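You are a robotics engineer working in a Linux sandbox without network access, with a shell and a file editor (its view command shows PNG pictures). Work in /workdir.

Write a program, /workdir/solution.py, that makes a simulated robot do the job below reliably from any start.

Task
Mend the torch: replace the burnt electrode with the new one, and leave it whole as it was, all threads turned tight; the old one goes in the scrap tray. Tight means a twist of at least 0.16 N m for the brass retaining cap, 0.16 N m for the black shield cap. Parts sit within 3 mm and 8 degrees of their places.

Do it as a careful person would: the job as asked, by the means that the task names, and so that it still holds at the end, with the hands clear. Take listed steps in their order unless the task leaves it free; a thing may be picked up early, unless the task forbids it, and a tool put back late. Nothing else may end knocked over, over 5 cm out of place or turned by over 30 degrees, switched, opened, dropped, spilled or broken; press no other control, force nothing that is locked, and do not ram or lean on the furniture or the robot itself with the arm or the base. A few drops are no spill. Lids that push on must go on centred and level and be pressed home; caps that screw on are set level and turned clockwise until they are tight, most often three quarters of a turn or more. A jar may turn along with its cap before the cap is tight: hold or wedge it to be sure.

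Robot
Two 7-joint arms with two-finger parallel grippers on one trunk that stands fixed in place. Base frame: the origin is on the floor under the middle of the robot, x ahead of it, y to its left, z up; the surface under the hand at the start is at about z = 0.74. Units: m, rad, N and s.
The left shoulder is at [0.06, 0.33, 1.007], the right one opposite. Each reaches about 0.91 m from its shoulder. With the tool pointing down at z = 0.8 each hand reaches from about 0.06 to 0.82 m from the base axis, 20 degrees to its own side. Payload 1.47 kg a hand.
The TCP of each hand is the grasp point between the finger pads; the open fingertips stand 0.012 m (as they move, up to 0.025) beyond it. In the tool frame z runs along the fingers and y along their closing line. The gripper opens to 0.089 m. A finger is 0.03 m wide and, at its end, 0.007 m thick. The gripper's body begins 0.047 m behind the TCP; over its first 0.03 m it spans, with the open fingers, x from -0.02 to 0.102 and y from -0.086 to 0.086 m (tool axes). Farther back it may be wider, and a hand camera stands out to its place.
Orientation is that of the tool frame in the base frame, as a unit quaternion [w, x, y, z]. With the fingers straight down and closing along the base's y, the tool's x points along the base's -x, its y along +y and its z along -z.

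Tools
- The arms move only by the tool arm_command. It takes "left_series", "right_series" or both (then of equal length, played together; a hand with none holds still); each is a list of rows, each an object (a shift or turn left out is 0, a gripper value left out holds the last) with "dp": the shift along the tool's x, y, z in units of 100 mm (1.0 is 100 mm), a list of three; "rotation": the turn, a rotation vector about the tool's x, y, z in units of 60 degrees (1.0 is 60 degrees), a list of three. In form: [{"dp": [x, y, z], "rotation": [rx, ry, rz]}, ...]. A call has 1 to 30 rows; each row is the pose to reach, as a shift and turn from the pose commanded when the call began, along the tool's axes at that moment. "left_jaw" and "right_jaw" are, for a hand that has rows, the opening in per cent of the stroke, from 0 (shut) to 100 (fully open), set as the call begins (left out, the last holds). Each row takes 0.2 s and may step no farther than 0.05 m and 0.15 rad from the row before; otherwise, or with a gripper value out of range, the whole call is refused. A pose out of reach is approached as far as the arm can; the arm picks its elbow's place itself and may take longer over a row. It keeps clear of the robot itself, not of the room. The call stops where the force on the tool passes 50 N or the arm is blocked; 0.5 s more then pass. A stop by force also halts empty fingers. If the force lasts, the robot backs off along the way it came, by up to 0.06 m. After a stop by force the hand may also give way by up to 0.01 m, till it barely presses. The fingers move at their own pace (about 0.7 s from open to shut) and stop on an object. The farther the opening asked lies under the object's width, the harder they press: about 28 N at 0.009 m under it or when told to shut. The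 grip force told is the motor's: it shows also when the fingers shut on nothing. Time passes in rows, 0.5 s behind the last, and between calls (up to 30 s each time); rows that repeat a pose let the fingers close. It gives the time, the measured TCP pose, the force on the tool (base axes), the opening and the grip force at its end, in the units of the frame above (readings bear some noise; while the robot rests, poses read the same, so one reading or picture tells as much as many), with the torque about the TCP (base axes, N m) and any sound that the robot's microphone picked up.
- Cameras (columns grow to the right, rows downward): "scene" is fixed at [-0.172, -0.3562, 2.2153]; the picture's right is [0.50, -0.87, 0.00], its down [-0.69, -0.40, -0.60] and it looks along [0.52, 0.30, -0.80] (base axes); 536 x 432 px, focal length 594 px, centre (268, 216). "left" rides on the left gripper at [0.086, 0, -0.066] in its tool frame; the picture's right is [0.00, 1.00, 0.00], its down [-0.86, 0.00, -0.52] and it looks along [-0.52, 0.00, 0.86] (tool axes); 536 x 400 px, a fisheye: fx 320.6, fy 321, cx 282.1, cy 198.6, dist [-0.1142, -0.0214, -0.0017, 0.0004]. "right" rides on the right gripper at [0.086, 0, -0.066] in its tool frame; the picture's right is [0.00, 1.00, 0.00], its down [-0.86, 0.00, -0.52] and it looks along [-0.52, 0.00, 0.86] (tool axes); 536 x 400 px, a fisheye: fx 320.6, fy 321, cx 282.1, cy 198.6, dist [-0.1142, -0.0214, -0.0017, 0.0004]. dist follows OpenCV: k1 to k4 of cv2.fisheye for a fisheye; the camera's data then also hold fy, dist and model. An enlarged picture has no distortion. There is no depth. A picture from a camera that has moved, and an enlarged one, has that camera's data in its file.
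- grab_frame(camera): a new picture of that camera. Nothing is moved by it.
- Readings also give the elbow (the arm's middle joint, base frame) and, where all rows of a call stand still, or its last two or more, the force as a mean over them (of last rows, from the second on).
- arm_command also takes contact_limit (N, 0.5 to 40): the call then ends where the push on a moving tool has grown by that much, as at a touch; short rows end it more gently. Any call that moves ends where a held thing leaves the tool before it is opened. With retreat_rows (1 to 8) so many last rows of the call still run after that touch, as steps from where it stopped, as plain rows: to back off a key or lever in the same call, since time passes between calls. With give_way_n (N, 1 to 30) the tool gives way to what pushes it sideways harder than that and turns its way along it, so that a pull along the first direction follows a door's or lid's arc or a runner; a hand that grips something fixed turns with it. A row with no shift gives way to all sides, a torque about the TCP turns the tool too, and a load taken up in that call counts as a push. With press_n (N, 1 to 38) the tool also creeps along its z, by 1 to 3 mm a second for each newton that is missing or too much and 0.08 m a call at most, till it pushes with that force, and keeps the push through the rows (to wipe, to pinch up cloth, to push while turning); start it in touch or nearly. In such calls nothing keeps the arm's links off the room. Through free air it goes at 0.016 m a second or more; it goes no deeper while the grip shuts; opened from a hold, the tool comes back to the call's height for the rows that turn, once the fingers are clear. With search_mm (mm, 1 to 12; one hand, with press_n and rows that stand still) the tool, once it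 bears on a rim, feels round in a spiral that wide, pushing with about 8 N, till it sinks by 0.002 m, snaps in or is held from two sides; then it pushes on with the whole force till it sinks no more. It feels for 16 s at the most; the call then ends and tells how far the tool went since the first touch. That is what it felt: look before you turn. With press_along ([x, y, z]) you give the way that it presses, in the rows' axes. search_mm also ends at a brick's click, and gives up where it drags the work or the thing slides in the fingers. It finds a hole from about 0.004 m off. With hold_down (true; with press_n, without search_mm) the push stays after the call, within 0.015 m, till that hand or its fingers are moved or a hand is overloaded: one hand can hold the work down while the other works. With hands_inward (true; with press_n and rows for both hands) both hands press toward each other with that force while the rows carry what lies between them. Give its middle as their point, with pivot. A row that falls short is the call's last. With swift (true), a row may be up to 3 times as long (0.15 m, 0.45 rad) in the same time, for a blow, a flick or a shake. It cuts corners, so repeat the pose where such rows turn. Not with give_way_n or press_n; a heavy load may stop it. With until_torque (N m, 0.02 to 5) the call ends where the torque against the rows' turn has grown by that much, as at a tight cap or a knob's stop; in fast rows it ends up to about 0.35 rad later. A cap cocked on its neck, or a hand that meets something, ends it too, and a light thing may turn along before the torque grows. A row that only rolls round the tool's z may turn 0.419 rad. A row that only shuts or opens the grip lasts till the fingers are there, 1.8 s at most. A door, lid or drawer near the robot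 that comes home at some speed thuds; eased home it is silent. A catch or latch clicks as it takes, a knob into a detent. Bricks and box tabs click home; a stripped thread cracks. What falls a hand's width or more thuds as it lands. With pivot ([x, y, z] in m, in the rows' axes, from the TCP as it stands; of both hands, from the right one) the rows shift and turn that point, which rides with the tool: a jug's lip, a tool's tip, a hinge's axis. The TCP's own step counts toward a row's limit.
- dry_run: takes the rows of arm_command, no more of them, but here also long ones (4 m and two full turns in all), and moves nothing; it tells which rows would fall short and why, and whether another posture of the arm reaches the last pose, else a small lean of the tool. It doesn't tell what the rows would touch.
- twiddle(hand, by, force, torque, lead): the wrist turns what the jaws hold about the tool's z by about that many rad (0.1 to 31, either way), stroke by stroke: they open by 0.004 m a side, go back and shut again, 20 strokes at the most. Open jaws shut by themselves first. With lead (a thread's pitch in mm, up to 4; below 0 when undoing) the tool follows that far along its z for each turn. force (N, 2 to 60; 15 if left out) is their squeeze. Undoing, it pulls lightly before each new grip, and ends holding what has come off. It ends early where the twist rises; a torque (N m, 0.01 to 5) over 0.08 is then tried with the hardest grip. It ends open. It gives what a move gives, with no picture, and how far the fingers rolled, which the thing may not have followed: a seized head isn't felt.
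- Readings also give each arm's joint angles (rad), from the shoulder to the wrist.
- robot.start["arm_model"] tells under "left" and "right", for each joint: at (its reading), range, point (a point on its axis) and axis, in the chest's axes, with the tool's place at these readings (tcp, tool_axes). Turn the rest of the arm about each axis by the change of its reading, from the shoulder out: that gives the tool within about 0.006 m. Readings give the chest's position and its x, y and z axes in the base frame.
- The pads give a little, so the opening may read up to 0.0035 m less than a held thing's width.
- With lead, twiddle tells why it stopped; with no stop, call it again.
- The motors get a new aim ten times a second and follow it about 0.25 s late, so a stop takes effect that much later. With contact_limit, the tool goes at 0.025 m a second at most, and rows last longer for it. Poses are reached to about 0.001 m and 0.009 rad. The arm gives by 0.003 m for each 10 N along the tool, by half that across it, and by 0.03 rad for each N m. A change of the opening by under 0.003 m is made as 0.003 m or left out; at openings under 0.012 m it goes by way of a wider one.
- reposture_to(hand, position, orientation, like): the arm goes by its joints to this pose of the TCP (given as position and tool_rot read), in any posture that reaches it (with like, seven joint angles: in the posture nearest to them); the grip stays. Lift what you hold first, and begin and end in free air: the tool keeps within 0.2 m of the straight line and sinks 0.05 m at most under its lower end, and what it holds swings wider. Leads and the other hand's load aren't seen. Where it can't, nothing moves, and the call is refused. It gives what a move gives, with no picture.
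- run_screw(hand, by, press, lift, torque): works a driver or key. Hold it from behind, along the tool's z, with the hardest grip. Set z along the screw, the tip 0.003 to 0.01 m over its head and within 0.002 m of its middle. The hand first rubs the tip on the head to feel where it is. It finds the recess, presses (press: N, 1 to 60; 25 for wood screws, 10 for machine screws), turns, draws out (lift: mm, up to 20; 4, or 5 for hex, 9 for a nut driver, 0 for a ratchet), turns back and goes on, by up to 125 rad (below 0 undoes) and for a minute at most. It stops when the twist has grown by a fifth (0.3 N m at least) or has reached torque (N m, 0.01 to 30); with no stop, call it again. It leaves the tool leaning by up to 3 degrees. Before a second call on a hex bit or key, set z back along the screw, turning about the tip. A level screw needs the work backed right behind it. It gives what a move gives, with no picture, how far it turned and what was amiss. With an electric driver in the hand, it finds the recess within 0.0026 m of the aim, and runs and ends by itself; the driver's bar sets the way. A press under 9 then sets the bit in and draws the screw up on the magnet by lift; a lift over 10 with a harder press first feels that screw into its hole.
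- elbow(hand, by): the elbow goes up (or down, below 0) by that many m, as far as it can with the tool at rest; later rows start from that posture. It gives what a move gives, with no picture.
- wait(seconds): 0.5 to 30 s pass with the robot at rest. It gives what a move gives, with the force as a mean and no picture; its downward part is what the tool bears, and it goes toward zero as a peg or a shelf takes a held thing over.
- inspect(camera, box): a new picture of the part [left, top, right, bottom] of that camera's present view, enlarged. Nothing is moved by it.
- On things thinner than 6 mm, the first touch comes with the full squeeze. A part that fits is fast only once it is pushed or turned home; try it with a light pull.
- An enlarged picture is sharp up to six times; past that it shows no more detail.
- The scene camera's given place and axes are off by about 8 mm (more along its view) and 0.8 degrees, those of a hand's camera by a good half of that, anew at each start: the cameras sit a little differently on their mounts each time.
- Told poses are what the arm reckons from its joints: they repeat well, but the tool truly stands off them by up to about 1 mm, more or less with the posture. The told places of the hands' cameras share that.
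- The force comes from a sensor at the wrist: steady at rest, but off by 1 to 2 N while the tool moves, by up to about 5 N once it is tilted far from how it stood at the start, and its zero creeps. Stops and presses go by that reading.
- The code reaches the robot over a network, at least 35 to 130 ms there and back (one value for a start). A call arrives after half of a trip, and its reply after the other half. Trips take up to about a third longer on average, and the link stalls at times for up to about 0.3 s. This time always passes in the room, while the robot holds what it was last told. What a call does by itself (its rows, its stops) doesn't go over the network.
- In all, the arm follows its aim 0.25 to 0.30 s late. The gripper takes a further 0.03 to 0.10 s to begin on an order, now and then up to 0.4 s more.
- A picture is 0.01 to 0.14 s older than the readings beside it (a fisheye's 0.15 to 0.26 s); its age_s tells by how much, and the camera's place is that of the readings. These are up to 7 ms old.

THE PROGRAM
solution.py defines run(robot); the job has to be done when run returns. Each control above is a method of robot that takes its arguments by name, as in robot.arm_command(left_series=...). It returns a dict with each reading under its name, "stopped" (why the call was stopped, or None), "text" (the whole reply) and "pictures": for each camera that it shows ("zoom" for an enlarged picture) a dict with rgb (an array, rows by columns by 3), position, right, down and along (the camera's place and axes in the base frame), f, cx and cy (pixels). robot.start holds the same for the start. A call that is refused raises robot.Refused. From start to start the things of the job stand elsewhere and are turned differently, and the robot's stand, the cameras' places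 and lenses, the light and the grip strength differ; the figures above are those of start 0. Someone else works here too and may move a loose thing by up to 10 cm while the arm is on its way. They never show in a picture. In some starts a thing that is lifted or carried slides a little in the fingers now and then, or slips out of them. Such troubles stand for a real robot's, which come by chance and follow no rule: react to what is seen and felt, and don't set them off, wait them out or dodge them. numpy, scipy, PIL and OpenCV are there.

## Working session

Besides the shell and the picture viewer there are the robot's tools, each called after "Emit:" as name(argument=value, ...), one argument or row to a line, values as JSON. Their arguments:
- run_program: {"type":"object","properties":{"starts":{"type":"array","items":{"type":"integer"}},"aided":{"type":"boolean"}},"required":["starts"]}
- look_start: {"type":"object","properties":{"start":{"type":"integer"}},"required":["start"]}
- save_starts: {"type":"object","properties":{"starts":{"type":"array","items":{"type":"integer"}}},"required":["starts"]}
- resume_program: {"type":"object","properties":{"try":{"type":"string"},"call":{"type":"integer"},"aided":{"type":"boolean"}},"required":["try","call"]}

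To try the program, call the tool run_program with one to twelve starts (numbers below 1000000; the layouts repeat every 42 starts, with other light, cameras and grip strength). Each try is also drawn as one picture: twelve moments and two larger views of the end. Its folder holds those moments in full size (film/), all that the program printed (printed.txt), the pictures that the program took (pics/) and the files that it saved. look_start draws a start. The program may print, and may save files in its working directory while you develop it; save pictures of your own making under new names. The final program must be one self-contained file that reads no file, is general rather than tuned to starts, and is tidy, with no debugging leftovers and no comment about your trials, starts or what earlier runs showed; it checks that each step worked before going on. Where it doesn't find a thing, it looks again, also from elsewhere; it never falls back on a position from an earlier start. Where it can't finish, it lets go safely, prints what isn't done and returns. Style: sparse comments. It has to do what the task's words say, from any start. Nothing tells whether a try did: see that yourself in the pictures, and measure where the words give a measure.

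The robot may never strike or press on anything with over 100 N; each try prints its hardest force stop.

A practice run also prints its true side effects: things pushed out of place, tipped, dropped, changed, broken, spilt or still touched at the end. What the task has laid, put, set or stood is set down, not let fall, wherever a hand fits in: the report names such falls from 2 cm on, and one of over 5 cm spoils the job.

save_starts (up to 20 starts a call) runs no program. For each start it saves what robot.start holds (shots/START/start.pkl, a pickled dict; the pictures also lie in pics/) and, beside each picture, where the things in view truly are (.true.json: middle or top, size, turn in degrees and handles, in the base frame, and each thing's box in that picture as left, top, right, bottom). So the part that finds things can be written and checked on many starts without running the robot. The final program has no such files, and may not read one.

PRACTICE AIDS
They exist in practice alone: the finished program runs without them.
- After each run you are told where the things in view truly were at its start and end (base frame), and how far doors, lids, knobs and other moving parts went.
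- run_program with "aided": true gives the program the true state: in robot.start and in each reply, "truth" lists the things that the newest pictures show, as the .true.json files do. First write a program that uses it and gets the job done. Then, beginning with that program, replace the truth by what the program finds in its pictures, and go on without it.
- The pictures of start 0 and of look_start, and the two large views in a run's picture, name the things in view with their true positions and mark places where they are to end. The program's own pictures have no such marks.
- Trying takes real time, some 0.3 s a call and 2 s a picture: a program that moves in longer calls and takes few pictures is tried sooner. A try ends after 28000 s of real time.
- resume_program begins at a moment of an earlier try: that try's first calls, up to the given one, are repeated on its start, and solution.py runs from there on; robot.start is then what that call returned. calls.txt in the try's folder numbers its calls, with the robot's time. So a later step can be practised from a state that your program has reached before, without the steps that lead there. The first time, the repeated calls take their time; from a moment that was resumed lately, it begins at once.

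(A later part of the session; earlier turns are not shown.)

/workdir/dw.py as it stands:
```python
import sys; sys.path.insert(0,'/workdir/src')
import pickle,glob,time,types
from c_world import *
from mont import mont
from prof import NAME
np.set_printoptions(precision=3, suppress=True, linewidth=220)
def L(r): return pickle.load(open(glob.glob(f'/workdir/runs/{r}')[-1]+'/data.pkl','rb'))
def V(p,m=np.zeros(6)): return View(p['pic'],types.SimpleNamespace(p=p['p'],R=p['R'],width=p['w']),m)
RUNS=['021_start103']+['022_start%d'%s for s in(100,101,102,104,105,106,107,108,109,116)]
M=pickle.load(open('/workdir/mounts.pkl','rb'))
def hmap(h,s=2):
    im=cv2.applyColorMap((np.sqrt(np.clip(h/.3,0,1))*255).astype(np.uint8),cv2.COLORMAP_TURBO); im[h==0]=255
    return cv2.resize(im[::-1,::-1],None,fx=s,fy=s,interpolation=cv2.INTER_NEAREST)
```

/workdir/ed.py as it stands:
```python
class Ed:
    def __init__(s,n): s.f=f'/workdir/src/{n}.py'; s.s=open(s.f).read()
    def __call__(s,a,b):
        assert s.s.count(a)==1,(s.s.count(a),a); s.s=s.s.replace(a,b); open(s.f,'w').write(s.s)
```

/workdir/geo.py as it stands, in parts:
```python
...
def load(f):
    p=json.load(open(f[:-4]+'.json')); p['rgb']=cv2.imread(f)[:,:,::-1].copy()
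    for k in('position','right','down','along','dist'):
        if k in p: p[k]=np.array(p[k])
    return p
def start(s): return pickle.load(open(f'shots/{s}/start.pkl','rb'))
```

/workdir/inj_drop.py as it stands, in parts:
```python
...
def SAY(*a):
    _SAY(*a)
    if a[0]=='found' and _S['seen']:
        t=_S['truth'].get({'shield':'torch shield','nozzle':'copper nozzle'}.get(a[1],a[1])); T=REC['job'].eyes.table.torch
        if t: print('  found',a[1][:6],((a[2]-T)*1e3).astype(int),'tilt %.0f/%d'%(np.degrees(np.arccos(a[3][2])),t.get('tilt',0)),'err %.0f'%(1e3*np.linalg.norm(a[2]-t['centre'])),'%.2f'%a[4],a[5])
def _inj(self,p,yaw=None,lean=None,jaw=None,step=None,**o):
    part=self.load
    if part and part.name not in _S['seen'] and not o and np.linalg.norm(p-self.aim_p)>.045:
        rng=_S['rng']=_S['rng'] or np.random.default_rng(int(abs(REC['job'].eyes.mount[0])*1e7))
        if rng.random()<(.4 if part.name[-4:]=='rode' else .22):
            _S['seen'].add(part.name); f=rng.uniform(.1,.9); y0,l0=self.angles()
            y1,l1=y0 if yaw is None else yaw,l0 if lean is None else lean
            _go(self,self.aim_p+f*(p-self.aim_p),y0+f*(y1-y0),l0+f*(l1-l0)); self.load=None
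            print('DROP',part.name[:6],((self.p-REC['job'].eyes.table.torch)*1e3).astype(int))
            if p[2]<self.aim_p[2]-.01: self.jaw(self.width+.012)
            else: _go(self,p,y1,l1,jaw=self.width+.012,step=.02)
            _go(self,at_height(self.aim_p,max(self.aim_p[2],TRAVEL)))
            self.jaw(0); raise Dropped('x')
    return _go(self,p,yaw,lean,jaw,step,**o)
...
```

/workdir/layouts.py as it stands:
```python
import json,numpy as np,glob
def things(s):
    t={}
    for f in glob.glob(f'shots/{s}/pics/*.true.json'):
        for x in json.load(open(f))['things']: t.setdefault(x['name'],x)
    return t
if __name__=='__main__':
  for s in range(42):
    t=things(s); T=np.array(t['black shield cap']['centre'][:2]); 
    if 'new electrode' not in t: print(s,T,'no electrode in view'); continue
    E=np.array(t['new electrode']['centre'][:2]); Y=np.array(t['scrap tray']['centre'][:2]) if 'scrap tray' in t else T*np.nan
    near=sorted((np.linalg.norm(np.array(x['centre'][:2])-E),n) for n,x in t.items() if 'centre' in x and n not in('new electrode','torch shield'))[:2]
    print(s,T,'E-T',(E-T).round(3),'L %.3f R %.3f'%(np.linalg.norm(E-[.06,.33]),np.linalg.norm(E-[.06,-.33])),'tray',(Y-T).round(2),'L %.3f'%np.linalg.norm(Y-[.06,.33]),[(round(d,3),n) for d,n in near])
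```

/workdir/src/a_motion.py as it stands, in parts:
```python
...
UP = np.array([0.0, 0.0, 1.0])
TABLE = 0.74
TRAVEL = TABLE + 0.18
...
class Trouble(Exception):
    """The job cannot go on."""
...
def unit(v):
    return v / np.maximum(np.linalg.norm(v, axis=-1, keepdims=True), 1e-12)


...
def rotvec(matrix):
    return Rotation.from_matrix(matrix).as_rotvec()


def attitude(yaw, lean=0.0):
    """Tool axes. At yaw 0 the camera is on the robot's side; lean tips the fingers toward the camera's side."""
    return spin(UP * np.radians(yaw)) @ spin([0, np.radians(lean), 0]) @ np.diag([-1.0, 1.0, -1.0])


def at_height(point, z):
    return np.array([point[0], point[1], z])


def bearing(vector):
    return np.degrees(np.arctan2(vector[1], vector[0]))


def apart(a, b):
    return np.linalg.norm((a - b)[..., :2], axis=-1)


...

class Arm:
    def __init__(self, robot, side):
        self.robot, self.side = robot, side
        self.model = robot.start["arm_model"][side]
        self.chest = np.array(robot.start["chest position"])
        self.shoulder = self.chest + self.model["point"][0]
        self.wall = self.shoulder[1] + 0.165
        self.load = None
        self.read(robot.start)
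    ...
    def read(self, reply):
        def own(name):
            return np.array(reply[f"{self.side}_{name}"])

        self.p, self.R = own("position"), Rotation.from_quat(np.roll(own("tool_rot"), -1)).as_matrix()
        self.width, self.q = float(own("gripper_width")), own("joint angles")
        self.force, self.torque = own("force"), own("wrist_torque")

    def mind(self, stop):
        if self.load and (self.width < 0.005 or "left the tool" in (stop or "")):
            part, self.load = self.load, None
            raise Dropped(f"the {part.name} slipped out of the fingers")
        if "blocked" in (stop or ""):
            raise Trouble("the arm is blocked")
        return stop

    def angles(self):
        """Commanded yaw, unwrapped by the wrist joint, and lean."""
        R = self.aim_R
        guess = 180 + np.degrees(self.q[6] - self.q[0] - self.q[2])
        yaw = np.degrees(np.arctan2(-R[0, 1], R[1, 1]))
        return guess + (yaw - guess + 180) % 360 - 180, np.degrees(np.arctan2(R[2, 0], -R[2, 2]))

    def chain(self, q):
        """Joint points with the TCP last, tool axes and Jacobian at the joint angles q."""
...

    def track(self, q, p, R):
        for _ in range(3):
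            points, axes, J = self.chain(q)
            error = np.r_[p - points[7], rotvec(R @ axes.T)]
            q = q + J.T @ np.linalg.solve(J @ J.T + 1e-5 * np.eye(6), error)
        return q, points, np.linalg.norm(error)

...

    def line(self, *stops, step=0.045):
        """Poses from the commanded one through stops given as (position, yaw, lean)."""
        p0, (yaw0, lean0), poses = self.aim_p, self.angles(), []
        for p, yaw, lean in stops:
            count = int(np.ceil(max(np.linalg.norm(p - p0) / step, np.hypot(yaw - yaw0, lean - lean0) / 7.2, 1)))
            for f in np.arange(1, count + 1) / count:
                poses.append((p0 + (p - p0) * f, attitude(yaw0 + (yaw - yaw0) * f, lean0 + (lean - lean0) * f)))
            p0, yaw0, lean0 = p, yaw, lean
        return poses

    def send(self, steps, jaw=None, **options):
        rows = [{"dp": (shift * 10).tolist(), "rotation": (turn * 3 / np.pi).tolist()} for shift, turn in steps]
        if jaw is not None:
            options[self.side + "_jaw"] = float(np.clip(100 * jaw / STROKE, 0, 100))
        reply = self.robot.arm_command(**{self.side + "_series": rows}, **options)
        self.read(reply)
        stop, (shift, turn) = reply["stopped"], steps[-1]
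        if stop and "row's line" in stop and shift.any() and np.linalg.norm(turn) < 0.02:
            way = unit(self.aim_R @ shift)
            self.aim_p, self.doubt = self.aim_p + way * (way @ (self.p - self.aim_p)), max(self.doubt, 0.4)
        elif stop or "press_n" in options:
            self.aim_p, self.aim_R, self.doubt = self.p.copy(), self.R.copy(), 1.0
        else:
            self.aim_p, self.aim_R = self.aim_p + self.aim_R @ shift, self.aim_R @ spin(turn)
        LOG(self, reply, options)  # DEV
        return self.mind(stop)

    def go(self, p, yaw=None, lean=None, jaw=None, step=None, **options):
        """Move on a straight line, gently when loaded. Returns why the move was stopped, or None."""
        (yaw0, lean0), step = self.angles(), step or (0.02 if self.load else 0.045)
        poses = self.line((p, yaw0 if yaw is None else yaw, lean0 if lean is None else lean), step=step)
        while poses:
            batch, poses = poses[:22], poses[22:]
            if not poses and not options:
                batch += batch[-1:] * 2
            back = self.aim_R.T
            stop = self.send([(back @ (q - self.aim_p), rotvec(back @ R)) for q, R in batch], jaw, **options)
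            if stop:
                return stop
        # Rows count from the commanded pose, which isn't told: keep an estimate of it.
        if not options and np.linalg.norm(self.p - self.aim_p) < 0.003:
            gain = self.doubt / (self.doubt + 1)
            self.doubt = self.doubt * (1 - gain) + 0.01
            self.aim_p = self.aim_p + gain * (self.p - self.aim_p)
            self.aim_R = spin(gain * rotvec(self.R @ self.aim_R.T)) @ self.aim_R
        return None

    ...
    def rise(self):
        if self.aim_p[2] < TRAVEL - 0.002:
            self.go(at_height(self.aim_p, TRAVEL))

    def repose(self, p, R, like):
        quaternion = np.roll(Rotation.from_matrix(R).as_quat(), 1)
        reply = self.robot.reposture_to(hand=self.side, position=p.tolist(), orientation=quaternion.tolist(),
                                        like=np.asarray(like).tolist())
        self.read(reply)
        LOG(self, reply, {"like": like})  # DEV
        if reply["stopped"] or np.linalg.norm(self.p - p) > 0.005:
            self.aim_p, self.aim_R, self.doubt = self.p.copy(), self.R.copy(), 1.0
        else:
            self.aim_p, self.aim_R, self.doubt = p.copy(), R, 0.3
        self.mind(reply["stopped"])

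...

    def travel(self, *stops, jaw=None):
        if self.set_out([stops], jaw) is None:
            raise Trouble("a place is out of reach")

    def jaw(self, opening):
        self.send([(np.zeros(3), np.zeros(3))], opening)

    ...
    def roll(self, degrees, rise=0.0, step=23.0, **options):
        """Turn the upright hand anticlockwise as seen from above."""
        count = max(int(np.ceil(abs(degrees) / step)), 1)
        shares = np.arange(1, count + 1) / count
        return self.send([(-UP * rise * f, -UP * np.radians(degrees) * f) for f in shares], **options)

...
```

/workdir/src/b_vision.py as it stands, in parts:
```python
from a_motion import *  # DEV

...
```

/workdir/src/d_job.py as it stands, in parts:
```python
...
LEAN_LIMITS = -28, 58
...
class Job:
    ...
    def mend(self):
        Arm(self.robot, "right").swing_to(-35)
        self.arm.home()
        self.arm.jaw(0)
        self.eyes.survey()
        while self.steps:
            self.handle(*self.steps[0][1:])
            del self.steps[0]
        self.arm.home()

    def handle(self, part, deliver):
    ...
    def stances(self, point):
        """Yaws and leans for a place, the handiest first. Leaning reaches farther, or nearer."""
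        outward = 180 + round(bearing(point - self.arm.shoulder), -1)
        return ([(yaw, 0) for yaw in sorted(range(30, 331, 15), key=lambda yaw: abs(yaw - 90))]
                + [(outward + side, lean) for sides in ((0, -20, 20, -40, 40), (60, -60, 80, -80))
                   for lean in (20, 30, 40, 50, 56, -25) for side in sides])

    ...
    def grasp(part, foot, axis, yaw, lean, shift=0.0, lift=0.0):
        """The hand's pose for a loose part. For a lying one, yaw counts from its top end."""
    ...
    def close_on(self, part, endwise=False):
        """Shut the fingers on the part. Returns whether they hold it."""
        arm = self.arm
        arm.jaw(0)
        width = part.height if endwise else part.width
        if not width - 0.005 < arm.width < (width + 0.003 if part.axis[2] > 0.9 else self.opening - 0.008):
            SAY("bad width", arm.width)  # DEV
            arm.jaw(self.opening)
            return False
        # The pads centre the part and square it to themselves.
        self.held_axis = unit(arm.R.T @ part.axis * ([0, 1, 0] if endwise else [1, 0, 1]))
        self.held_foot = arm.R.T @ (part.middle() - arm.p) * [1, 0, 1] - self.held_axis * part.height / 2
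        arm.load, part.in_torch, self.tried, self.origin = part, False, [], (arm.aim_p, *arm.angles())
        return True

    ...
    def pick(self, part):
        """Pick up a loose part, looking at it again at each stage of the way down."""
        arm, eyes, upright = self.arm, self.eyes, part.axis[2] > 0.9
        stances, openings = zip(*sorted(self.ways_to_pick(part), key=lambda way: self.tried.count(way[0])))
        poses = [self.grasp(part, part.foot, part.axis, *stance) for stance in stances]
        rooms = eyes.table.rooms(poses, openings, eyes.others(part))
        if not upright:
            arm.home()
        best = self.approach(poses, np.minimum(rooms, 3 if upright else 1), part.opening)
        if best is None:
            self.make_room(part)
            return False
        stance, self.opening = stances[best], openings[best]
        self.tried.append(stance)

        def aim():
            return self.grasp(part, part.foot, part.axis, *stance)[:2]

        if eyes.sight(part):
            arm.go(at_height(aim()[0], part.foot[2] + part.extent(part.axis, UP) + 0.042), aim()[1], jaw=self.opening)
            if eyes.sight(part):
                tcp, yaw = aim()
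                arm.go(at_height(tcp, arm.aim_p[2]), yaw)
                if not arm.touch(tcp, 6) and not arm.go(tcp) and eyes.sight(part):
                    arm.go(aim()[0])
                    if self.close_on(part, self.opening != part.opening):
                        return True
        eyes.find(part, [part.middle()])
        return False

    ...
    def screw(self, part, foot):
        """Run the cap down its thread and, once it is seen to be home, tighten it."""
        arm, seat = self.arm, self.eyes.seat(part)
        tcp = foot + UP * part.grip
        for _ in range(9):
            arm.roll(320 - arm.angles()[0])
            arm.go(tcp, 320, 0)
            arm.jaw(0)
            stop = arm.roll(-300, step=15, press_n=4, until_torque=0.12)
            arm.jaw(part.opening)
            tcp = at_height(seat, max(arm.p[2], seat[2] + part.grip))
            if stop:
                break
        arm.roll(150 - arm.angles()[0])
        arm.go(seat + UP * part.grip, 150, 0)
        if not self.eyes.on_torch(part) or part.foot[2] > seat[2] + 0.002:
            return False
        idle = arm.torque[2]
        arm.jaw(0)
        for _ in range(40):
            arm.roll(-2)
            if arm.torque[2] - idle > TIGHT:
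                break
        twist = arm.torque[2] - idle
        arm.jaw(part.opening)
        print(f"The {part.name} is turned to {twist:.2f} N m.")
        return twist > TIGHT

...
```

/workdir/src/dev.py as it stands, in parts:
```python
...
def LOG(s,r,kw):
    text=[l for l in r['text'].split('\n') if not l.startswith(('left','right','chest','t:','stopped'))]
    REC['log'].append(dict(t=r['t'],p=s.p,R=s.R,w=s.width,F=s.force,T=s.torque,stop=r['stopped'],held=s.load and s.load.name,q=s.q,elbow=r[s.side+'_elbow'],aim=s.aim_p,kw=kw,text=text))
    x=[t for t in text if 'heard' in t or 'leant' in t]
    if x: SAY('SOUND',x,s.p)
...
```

```bash
cd /workdir && python - <<'E'
from ed import Ed
a=Ed('a_motion'); s=a.s
i,j=s.index("    def track(self"),s.index("    def line(self")
a(s[i:j],'''    def track(self, q, p, R, rounds=3, free=1):
        for _ in range(rounds):
            _, axes, J = points = self.chain(q)
            error = np.r_[p - points[0][7], rotvec(R @ axes.T)]
            q = q + np.clip((J * free).T @ np.linalg.solve(J * free @ J.T + 1e-5 * np.eye(6), error), -0.4, 0.4)
        return q if np.linalg.norm(error) < 0.003 else None

    def easy(self, q):
        """Whether the posture is clear of the wall, of the joints' limits and of places where the arm swerves."""
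        if q is None:
            return False
        points, (low, high) = self.chain(q)[0], np.array(self.model["range"]).T
        return (min((q - low).min(), (high - q).min()) > 0.08 and abs(q[2]) < 0.9 and 0.65 < q[3] < 2.65 and q[5] > 0.2
                and points[3, 1] < self.wall - 0.15 and points[4:7, 1].max() < self.wall - 0.11
                and points[7, 0] > 0.2 and bearing(points[4] - self.shoulder) > -70)

    def rehearse(self, q, poses):
        """Whether the arm, moving its joints least, gets through the poses with ease."""
        for pose in poses:
            q = self.track(q, *pose)
            if not self.easy(q):
                return False
        return True

    def posture_for(self, start, *stops):
        """Plain joint angles at the start from which the stops can be passed, or None."""
        p, R = start[0], attitude(*start[1:])
        turn = -np.radians(bearing(p - 0.27 * R[:, 2] - self.shoulder))
        for twist in (0, 0.5, -0.5):
            q = np.array([turn - twist, 0.2, twist, 1.8, 0, 1.1, np.radians(start[1]) + turn - np.pi])
            q = self.track(q, p, R, 10, np.arange(7) != 2)
            if self.easy(q) and self.rehearse(q, line(start, *stops)):
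                return q
        return None

''')
s=a.s
i,j=s.index("    def line(self"),s.index("    def send(self")
a(s[i:j],'')
a('''class Arm:''','''def line(*stops, step=0.045):
    """Poses on straight lines from the first stop through the others, each given as (position, yaw, lean)."""
    poses = []
    for (p0, yaw0, lean0), (p, yaw, lean) in zip(stops, stops[1:]):
        count = int(np.ceil(max(np.linalg.norm(p - p0) / step, np.hypot(yaw - yaw0, lean - lean0) / 7.2, 1)))
        for f in np.arange(1, count + 1) / count:
            poses.append((p0 + (p - p0) * f, attitude(yaw0 + (yaw - yaw0) * f, lean0 + (lean - lean0) * f)))
    return poses


class Arm:''')
a('''            _, axes, J = points = self.chain(q)
            error = np.r_[p - points[0][7], rotvec(R @ axes.T)]''','''            points, axes, J = self.chain(q)
            error = np.r_[p - points[7], rotvec(R @ axes.T)]''')
a("poses = self.line((p, yaw0 if yaw is None else yaw, lean0 if lean is None else lean), step=step)",
  "poses = line(self.aim(), (p, yaw0 if yaw is None else yaw, lean0 if lean is None else lean), step=step)")
a("(yaw0, lean0), step = self.angles(), step or","(_, yaw0, lean0), step = self.aim(), step or")
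a('''    def angles(self):
        """Commanded yaw, unwrapped by the wrist joint, and lean."""''','''    def aim(self):
        """The commanded position, yaw (unwrapped by the wrist joint) and lean."""''')
a("        return guess + (yaw - guess","        return self.aim_p, guess + (yaw - guess")
s=a.s
i,j=s.index("    def repose(self"),s.index("    def travel(self")
a(s[i:j],'''    def repose(self, pose, like):
        """Go to the pose by the joints, unless the hand would dip or near the wall. Returns whether it got there."""
        p, R = pose[0], attitude(*pose[1:])
        way = np.array([self.chain(q)[0] for q in np.linspace(self.q, like, 12)])
        if way[:, 7, 2].min() < TRAVEL - 0.012 or way[1:, 3, 1].max() > max(self.wall - 0.145, way[0, 3, 1]):
            return False
        try:
            reply = self.robot.reposture_to(hand=self.side, position=p.tolist(), like=like.tolist(),
                                            orientation=np.roll(Rotation.from_matrix(R).as_quat(), 1).tolist())
        except self.robot.Refused:
            SAY("REFUSED", pose)  # DEV
            return False
        self.read(reply)
        LOG(self, reply, {"like": like})  # DEV
        arrived = not reply["stopped"] and np.linalg.norm(self.p - p) < 0.005
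        self.aim_p, self.aim_R, self.doubt = (p.copy(), R, 0.3) if arrived else (self.p.copy(), self.R.copy(), 1.0)
        self.mind(reply["stopped"])
        return arrived

    def home(self, yaw=90):
        """Take up a posture high over the work."""
        pose = self.shoulder + [0.5, -0.18, 0.04], yaw, 0
        for _ in range(3):
            if self.repose(pose, self.posture_for(pose)):
                return
            self.go(self.aim_p + 0.04 * (UP + unit(pose[0] - self.aim_p)))
        raise Trouble("the arm finds no way back")

    def set_out(self, routes, jaw=None):
        """Go to the first stop of the first route that the arm can follow. Returns its index, or None."""
        self.rise()
        for i, route in enumerate(routes):
            like = self.posture_for(*route)
            if like is None:
                continue
            if not self.rehearse(self.q, line(self.aim(), *route)):
                if not self.repose(route[0], like):
                    self.home(route[0][1])
                    self.repose(route[0], like)
                if not self.rehearse(self.q, line(self.aim(), *route)):
                    SAY("ASTRAY", route[0], like, self.q)  # DEV
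                    continue
            if self.go(*route[0], jaw):
                raise Trouble("the hand met something on its way")
            return i
        return None

''')
d=Ed('d_job')
d.s=d.s.replace("arm.angles()[0]","arm.aim()[1]")
d("(arm.aim_p, *arm.angles())","arm.aim()")
d('''        if not upright:
            arm.home()
''','')
d("        self.arm.home()\n        self.arm.jaw(0)","        self.arm.home()\n        self.arm.jaw(0)")
d("            del self.steps[0]\n        self.arm.home()","            del self.steps[0]\n        self.arm.rise()\n        self.arm.home()")
E
sed -i 's/y0,l0=self.angles()/_,y0,l0=self.aim()/' inj_drop.py
cat > rmap.py <<'E'
from dw import *
from d_job import *
st=pickle.load(open('shots/0/start.pkl','rb'))
a=Arm(types.SimpleNamespace(start=st),'left')
a.wall=float(sys.argv[1])
print([a.posture_for((a.shoulder+[.5,-.18,.04],y,0)) is not None for y in range(0,361,20)])
for lean in map(int,sys.argv[2:]):
    yaws=(20,60,90,120,150,180,210,240,270,300,330); print('lean',lean,yaws); t0=time.time()
    for x in(.86,.78,.7,.62,.54,.46,.38,.3):
        row=[]
        for yaw in yaws:
            r=''
            for y in(.46,.38,.3,.22,.14,.06,-.02):
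                p=np.array([x,y,.77]); like=a.posture_for((at_height(p,TRAVEL),yaw,lean),(p,yaw,lean))
                r+='.' if like is None else '#' if like[2]==0 else '+' if like[2]>0 else '-'
            row.append(r)
        if set(''.join(row))!={'.'}: print('%.2f'%x,' '.join(row))
    print('%.1f s'%(time.time()-t0))
E
python rmap.py .49 0 58 -28 30
```

```text
[True, True, True, True, True, True, True, True, True, True, True, True, True, True, True, True, True, False, False]
lean 0 (20, 60, 90, 120, 150, 180, 210, 240, 270, 300, 330)
0.70 ..####. .-####. ..####. ..####. ..####. ..####. ..####. ..####. .-####. .-####. .-###-.
0.62 ..##### .-##### ..##### ..##### ..##### ..##### ..##### ..##### .-##### .-##### .-###-.
0.54 ..##### .-##### ..##### ..##### ..##### ..##### ..##### ..##### .-##### .-##### .-##-..
0.46 ..##### ..##### ..##### ..##### ..##### ..##### ..##### ..##### ..##### ..##### ..##...
0.38 ....+## ....+## ....+## ....+## ....+## ....+## ....+## ....+## ....+## ....+## .......
0.30 .....+# .....+# .....+# .....+# .....+# .....+# .....+# .....+# .....+# ....... .......
9.7 s
lean 58 (20, 60, 90, 120, 150, 180, 210, 240, 270, 300, 330)
0.86 ....... ....... ....... ...-#.. ..-#--. ....++. .####.. #...... ....... ....... .......
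0.78 ....... ....... ....... ...-### ..-##-. ....+## .#####. ####... ....... ....... .......
0.70 ....... ....... ....### ...-### ..###-. ....### .###### ######. ###.... ....... .......
0.62 ....... ....### ....### ...-### ..-##.. ...#### .###### ####### #####.. ##..... .......
0.54 ...##.. ....### ....### ...-### ...#... ....### .###### ####### ######. ####... .##....
0.46 ...#### ....### ....### .....## ......# .....## ....### .###### ####### ######. .##--..
0.38 ...#### ....### .....## ....... ......# ......# .....#. ...#### ####### ######. .#---..
0.30 ...#### ....### ....... ....... ....... ....... ....... ....#.. ..##### ###---- .--....
10.9 s
lean -28 (20, 60, 90, 120, 150, 180, 210, 240, 270, 300, 330)
0.86 .##.... ....... ....... ....... ....... ....... ....... ....... ....... ....... ..##...
0.78 .#####. .###... ....... ....... ....... ....... ....... ....... ....... ..-###. ..####-
0.70 ...#### .#####. .###... .-..... ....... ....... ....... ...#... ...#### ..-#### ..-----
0.62 ...+### .###### .#####. .####.. .###... ..##... ..-###. ...#### ...#### ..-#### ..-....
0.54 ...#### .###### .###### .#####. .#####. ..##### ..##### ..-#### ...#### ..-##-- .......
0.46 ....### .###### .###### .###### .###### ..##### ..##### ...#### ...#### ..###-. .......
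0.38 .....## ....### ..+#### .###### .###### ..##### ..##### ...#### .....+# ....... .......
0.30 ......# .....## ....### ...+### ..+#### ..##### ....+## .....+# ....... ....... .......
8.9 s
lean 30 (20, 60, 90, 120, 150, 180, 210, 240, 270, 300, 330)
0.86 ....... ....... ....... ....... ..##... ..###.. .##.... ....... ....... ....... .......
0.78 ....... ....... ....... ..-#### ..##### ..-#### .#####. .###... ....... ....... .......
0.70 ....... ....... ...#### ..-#### ..----+ ....+## ..##### .#####. .###... ....... .......
0.62 ..###.. ...#### ...#### ..-#### ..--... ....++# ..##### .###### .#####. .####.. .###...
0.54 ..##### ...#### ...#### ..-##-- ....... ....++# ..##### .###### .###### .#####. .###--.
0.46 ..##### ...#### ...#### ..###-- ....... .....## ...+### .###### .###### .###### .##--..
0.38 ..##### ...#### .....+# ....... ....... ......# .....## ....### ..+#### .#####- .##....
0.30 ..##### .....+# ....... ....... ....... ......# .....+# .....## ....### ...+--- .......
6.1 s
```

```bash
cd /workdir && python - <<'E'
from ed import Ed
a=Ed('a_motion')
a("pose = self.shoulder + [0.5, -0.18, 0.04], yaw, 0","pose = self.shoulder + [0.5, -0.18, 0.04], np.clip(yaw, 40, 300), 0")
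a("max(self.wall - 0.145, way[0, 3, 1])","max(self.wall - 0.145, way[0, 3, 1] + 0.005)")
d=Ed('d_job')
d("        if lean < 0:\n","        if lean == LEAN_LIMITS[0]:\n")
d("for lean in (0, 25, 45) for yaw in (0, 180, 90, 270)]","for lean in (0, 25, -25, 45) for yaw in (0, 180, 90, 270)]")
d("handy = [55 < yaw < 185 and 0.36 < apart(tcp + 0.13 * attitude(yaw)[:, 0], self.arm.shoulder) < 0.66","handy = [55 < yaw < 215 and 0.4 < apart(tcp + 0.13 * attitude(yaw)[:, 0], self.arm.shoulder) < 0.66")
E
cat > far.py <<'E'
from dw import *
from d_job import *
from layouts import things
st=pickle.load(open('shots/0/start.pkl','rb'))
J=Job(types.SimpleNamespace(start=st)); a=J.arm
for s in range(42):
    t=things(s); T=np.array(t['black shield cap']['centre']); a.wall=T[1]+.33
    if 'new electrode' not in t: continue
    E=at_height(t['new electrode']['centre'],TABLE); ok=[]
    for y,l in J.stances(E):
        p=J.grasp(J.eyes.new,E,UP,y,l)
        if a.posture_for((at_height(p[0],TRAVEL),y,l),p) is not None: ok.append((int(y),l))
    if not ok or ok[0][1]: print(s,E[:2],'%.3f'%apart(E,a.shoulder),len(ok),ok[:5])
    elif len(ok)<25: print(s,E[:2],len(ok),ok[:3])
E
python far.py
```

```text
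0 [ 0.69  -0.012] 0.717 38 [(150, 20), (130, 20), (170, 20), (110, 20), (190, 20)]
3 [0.791 0.169] 0.748 30 [(170, 20), (150, 20), (190, 20), (130, 20), (210, 20)]
6 [0.791 0.014] 0.796 19 [(160, 30), (140, 30), (180, 30), (120, 30), (160, 40)]
7 [0.841 0.157] 0.800 17 [(170, 30), (150, 30), (190, 30), (130, 30), (170, 40)]
8 [ 0.694 -0.059] 0.744 31 [(150, 20), (130, 20), (170, 20), (110, 20), (190, 20)]
10 [ 0.739 -0.005] 0.757 29 [(150, 20), (130, 20), (170, 20), (110, 20), (190, 20)]
12 [0.77  0.198] 0.722 31 [(170, 20), (150, 20), (190, 20), (130, 20), (210, 20)]
21 [ 0.711 -0.044] 0.751 30 [(150, 20), (130, 20), (170, 20), (110, 20), (190, 20)]
22 [0.804 0.213] 0.753 30 [(170, 20), (150, 20), (190, 20), (130, 20), (210, 20)]
23 [0.775 0.26 ] 0.718 37 [(170, 20), (150, 20), (190, 20), (130, 20), (210, 20)]
24 [0.801 0.174] 0.757 30 [(170, 20), (150, 20), (190, 20), (130, 20), (210, 20)]
30 [0.79  0.043] 0.784 21 [(160, 20), (160, 30), (140, 30), (180, 30), (120, 30)]
32 [0.904 0.157] 0.861 3 [(170, 50), (150, 50), (150, 56)]
36 [0.695 0.013] 0.710 40 [(150, 20), (130, 20), (170, 20), (110, 20), (190, 20)]
38 [0.815 0.128] 0.781 23 [(170, 20), (150, 20), (170, 30), (150, 30), (190, 30)]
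```

```bash
cd /workdir && ls && wc -l src/*.py && cat src/a_motion.py
```

```text
aided.py
armlib.py
ba.pkl
ba.py
build.py
core.py
dd.py
devhead.py
devlib.py
dv.py
dw.py
ed.py
exa.py
exb.py
exc.py
far.py
flip.py
gather.py
geo.py
inj_data.py
inj_drop.py
kin.py
layouts.py
mk.sh
mont.py
motion.py
mounts.pkl
nov.py
pics
pred.py
prof.py
ql.py
rmap.py
runs
shots
showlog.py
solution.py
sp.py
src
src_v1
srv.py
start0
t1.py
t2.py
t3.py
t4.py
t5.py
t6.py
t7.py
t8.py
t9.py
tools_list.py
v
  257 src/a_motion.py
  186 src/b_vision.py
  177 src/c_world.py
  575 src/d_job.py
   21 src/dev.py
 1216 total
"""Replace the burnt electrode of the plasma torch, with the left hand and its camera."""
import cv2
import numpy as np
from scipy.spatial.transform import Rotation

UP = np.array([0.0, 0.0, 1.0])
TABLE = 0.74
TRAVEL = TABLE + 0.18
STROKE = 0.089
CELL = 0.004


class Trouble(Exception):
    """The job cannot go on."""


class Dropped(Trouble):
    """The held part has left the fingers."""


def unit(v):
    return v / np.maximum(np.linalg.norm(v, axis=-1, keepdims=True), 1e-12)


def spin(vector):
    return cv2.Rodrigues(np.asarray(vector, float))[0]


def rotvec(matrix):
    return Rotation.from_matrix(matrix).as_rotvec()


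def attitude(yaw, lean=0.0):
    """Tool axes. At yaw 0 the camera is on the robot's side; lean tips the fingers toward the camera's side."""
    return spin(UP * np.radians(yaw)) @ spin([0, np.radians(lean), 0]) @ np.diag([-1.0, 1.0, -1.0])


def at_height(point, z):
    return np.array([point[0], point[1], z])


def bearing(vector):
    return np.degrees(np.arctan2(vector[1], vector[0]))


def apart(a, b):
    return np.linalg.norm((a - b)[..., :2], axis=-1)


def grid(centre, reach, step):
    side = np.arange(-reach, reach + step / 2, step)
    return centre + np.stack(np.meshgrid(side, side, [0.0], indexing="ij"), -1)[:, :, 0]


def line(*stops, step=0.045):
    """Poses on straight lines from the first stop through the others, each given as (position, yaw, lean)."""
    poses = []
    for (p0, yaw0, lean0), (p, yaw, lean) in zip(stops, stops[1:]):
        count = int(np.ceil(max(np.linalg.norm(p - p0) / step, np.hypot(yaw - yaw0, lean - lean0) / 7.2, 1)))
        for f in np.arange(1, count + 1) / count:
            poses.append((p0 + (p - p0) * f, attitude(yaw0 + (yaw - yaw0) * f, lean0 + (lean - lean0) * f)))
    return poses


class Arm:
    def __init__(self, robot, side):
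        self.robot, self.side = robot, side
        self.model = robot.start["arm_model"][side]
        self.chest = np.array(robot.start["chest position"])
        self.shoulder = self.chest + self.model["point"][0]
        self.wall = self.shoulder[1] + 0.165
        self.load = None
        self.read(robot.start)
        self.aim_p, self.aim_R, self.doubt = self.p.copy(), self.R.copy(), 1.0

    def read(self, reply):
        def own(name):
            return np.array(reply[f"{self.side}_{name}"])

        self.p, self.R = own("position"), Rotation.from_quat(np.roll(own("tool_rot"), -1)).as_matrix()
        self.width, self.q = float(own("gripper_width")), own("joint angles")
        self.force, self.torque = own("force"), own("wrist_torque")

    def mind(self, stop):
        if self.load and (self.width < 0.005 or "left the tool" in (stop or "")):
            part, self.load = self.load, None
            raise Dropped(f"the {part.name} slipped out of the fingers")
        if "blocked" in (stop or ""):
            raise Trouble("the arm is blocked")
        return stop

    def aim(self):
        """The commanded position, yaw (unwrapped by the wrist joint) and lean."""
        R = self.aim_R
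        guess = 180 + np.degrees(self.q[6] - self.q[0] - self.q[2])
        yaw = np.degrees(np.arctan2(-R[0, 1], R[1, 1]))
        return self.aim_p, guess + (yaw - guess + 180) % 360 - 180, np.degrees(np.arctan2(R[2, 0], -R[2, 2]))

    def chain(self, q):
        """Joint points with the TCP last, tool axes and Jacobian at the joint angles q."""
        points = self.chest + np.vstack([self.model["point"], self.model["tcp"]])
        axes = np.vstack([self.model["axis"], self.model["tool_axes"]])
        for i in range(7):
            turn = spin(unit(axes[i]) * (q[i] - self.model["at"][i]))
            points[i + 1:] = (points[i + 1:] - points[i]) @ turn.T + points[i]
            axes[i + 1:] = axes[i + 1:] @ turn.T
        return points, axes[7:].T, np.vstack([np.cross(axes[:7], points[7] - points[:7]).T, axes[:7].T])

    def track(self, q, p, R, rounds=3, free=1):
        for _ in range(rounds):
            points, axes, J = self.chain(q)
            error = np.r_[p - points[7], rotvec(R @ axes.T)]
            q = q + np.clip((J * free).T @ np.linalg.solve(J * free @ J.T + 1e-5 * np.eye(6), error), -0.4, 0.4)
        return q if np.linalg.norm(error) < 0.003 else None

    def easy(self, q):
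        """Whether the posture is clear of the wall, of the joints' limits and of places where the arm swerves."""
        if q is None:
            return False
        points, (low, high) = self.chain(q)[0], np.array(self.model["range"]).T
        return (min((q - low).min(), (high - q).min()) > 0.08 and abs(q[2]) < 0.9 and 0.65 < q[3] < 2.65 and q[5] > 0.2
                and points[3, 1] < self.wall - 0.15 and points[4:7, 1].max() < self.wall - 0.11
                and points[7, 0] > 0.2 and bearing(points[4] - self.shoulder) > -70)

    def rehearse(self, q, poses):
        """Whether the arm, moving its joints least, gets through the poses with ease."""
        for pose in poses:
            q = self.track(q, *pose)
            if not self.easy(q):
                return False
        return True

    def posture_for(self, start, *stops):
        """Plain joint angles at the start from which the stops can be passed, or None."""
        p, R = start[0], attitude(*start[1:])
        turn = -np.radians(bearing(p - 0.27 * R[:, 2] - self.shoulder))
        for twist in (0, 0.5, -0.5):
            q = np.array([turn - twist, 0.2, twist, 1.8, 0, 1.1, np.radians(start[1]) + turn - np.pi])
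            q = self.track(q, p, R, 10, np.arange(7) != 2)
            if self.easy(q) and self.rehearse(q, line(start, *stops)):
                return q
        return None

    def send(self, steps, jaw=None, **options):
        rows = [{"dp": (shift * 10).tolist(), "rotation": (turn * 3 / np.pi).tolist()} for shift, turn in steps]
        if jaw is not None:
            options[self.side + "_jaw"] = float(np.clip(100 * jaw / STROKE, 0, 100))
        reply = self.robot.arm_command(**{self.side + "_series": rows}, **options)
        self.read(reply)
        stop, (shift, turn) = reply["stopped"], steps[-1]
        if stop and "row's line" in stop and shift.any() and np.linalg.norm(turn) < 0.02:
            way = unit(self.aim_R @ shift)
            self.aim_p, self.doubt = self.aim_p + way * (way @ (self.p - self.aim_p)), max(self.doubt, 0.4)
        elif stop or "press_n" in options:
            self.aim_p, self.aim_R, self.doubt = self.p.copy(), self.R.copy(), 1.0
        else:
            self.aim_p, self.aim_R = self.aim_p + self.aim_R @ shift, self.aim_R @ spin(turn)
        LOG(self, reply, options)  # DEV
        return self.mind(stop)

    def go(self, p, yaw=None, lean=None, jaw=None, step=None, **options):
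        """Move on a straight line, gently when loaded. Returns why the move was stopped, or None."""
        (_, yaw0, lean0), step = self.aim(), step or (0.02 if self.load else 0.045)
        poses = line(self.aim(), (p, yaw0 if yaw is None else yaw, lean0 if lean is None else lean), step=step)
        while poses:
            batch, poses = poses[:22], poses[22:]
            if not poses and not options:
                batch += batch[-1:] * 2
            back = self.aim_R.T
            stop = self.send([(back @ (q - self.aim_p), rotvec(back @ R)) for q, R in batch], jaw, **options)
            if stop:
                return stop
        # Rows count from the commanded pose, which isn't told: keep an estimate of it.
        if not options and np.linalg.norm(self.p - self.aim_p) < 0.003:
            gain = self.doubt / (self.doubt + 1)
            self.doubt = self.doubt * (1 - gain) + 0.01
            self.aim_p = self.aim_p + gain * (self.p - self.aim_p)
            self.aim_R = spin(gain * rotvec(self.R @ self.aim_R.T)) @ self.aim_R
        return None

    def touch(self, p, limit):
        """Creep toward p. Returns whether something was met on the way."""
        return self.go(p, step=0.004, contact_limit=limit) is not None

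    def rise(self):
        if self.aim_p[2] < TRAVEL - 0.002:
            self.go(at_height(self.aim_p, TRAVEL))

    def repose(self, pose, like):
        """Go to the pose by the joints, unless the hand would dip or near the wall. Returns whether it got there."""
        p, R = pose[0], attitude(*pose[1:])
        way = np.array([self.chain(q)[0] for q in np.linspace(self.q, like, 12)])
        if way[:, 7, 2].min() < TRAVEL - 0.012 or way[1:, 3, 1].max() > max(self.wall - 0.145, way[0, 3, 1] + 0.005):
            return False
        try:
            reply = self.robot.reposture_to(hand=self.side, position=p.tolist(), like=like.tolist(),
                                            orientation=np.roll(Rotation.from_matrix(R).as_quat(), 1).tolist())
        except self.robot.Refused:
            SAY("REFUSED", pose)  # DEV
            return False
        self.read(reply)
        LOG(self, reply, {"like": like})  # DEV
        arrived = not reply["stopped"] and np.linalg.norm(self.p - p) < 0.005
        self.aim_p, self.aim_R, self.doubt = (p.copy(), R, 0.3) if arrived else (self.p.copy(), self.R.copy(), 1.0)
        self.mind(reply["stopped"])
        return arrived

    def home(self, yaw=90):
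        """Take up a posture high over the work."""
        pose = self.shoulder + [0.5, -0.18, 0.04], np.clip(yaw, 40, 300), 0
        for _ in range(3):
            if self.repose(pose, self.posture_for(pose)):
                return
            self.go(self.aim_p + 0.04 * (UP + unit(pose[0] - self.aim_p)))
        raise Trouble("the arm finds no way back")

    def set_out(self, routes, jaw=None):
        """Go to the first stop of the first route that the arm can follow. Returns its index, or None."""
        self.rise()
        for i, route in enumerate(routes):
            like = self.posture_for(*route)
            if like is None:
                continue
            if not self.rehearse(self.q, line(self.aim(), *route)):
                if not self.repose(route[0], like):
                    self.home(route[0][1])
                    self.repose(route[0], like)
                if not self.rehearse(self.q, line(self.aim(), *route)):
                    SAY("ASTRAY", route[0], like, self.q)  # DEV
                    continue
            if self.go(*route[0], jaw):
                raise Trouble("the hand met something on its way")
            return i
        return None

    def travel(self, *stops, jaw=None):
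        if self.set_out([stops], jaw) is None:
            raise Trouble("a place is out of reach")

    def jaw(self, opening):
        self.send([(np.zeros(3), np.zeros(3))], opening)

    def let_go(self, opening):
        self.load = None
        self.jaw(opening)

    def roll(self, degrees, rise=0.0, step=23.0, **options):
        """Turn the upright hand anticlockwise as seen from above."""
        count = max(int(np.ceil(abs(degrees) / step)), 1)
        shares = np.arange(1, count + 1) / count
        return self.send([(-UP * rise * f, -UP * np.radians(degrees) * f) for f in shares], **options)

    def swing_to(self, azimuth):
        """Turn the whole arm about its shoulder."""
        offset = self.p - self.shoulder
        turns = np.outer(np.arange(1, 15) / 14, UP * np.radians(azimuth - bearing(offset)))
        self.send([(self.R.T @ (spin(turn) @ offset - offset), self.R.T @ turn) for turn in turns])
```

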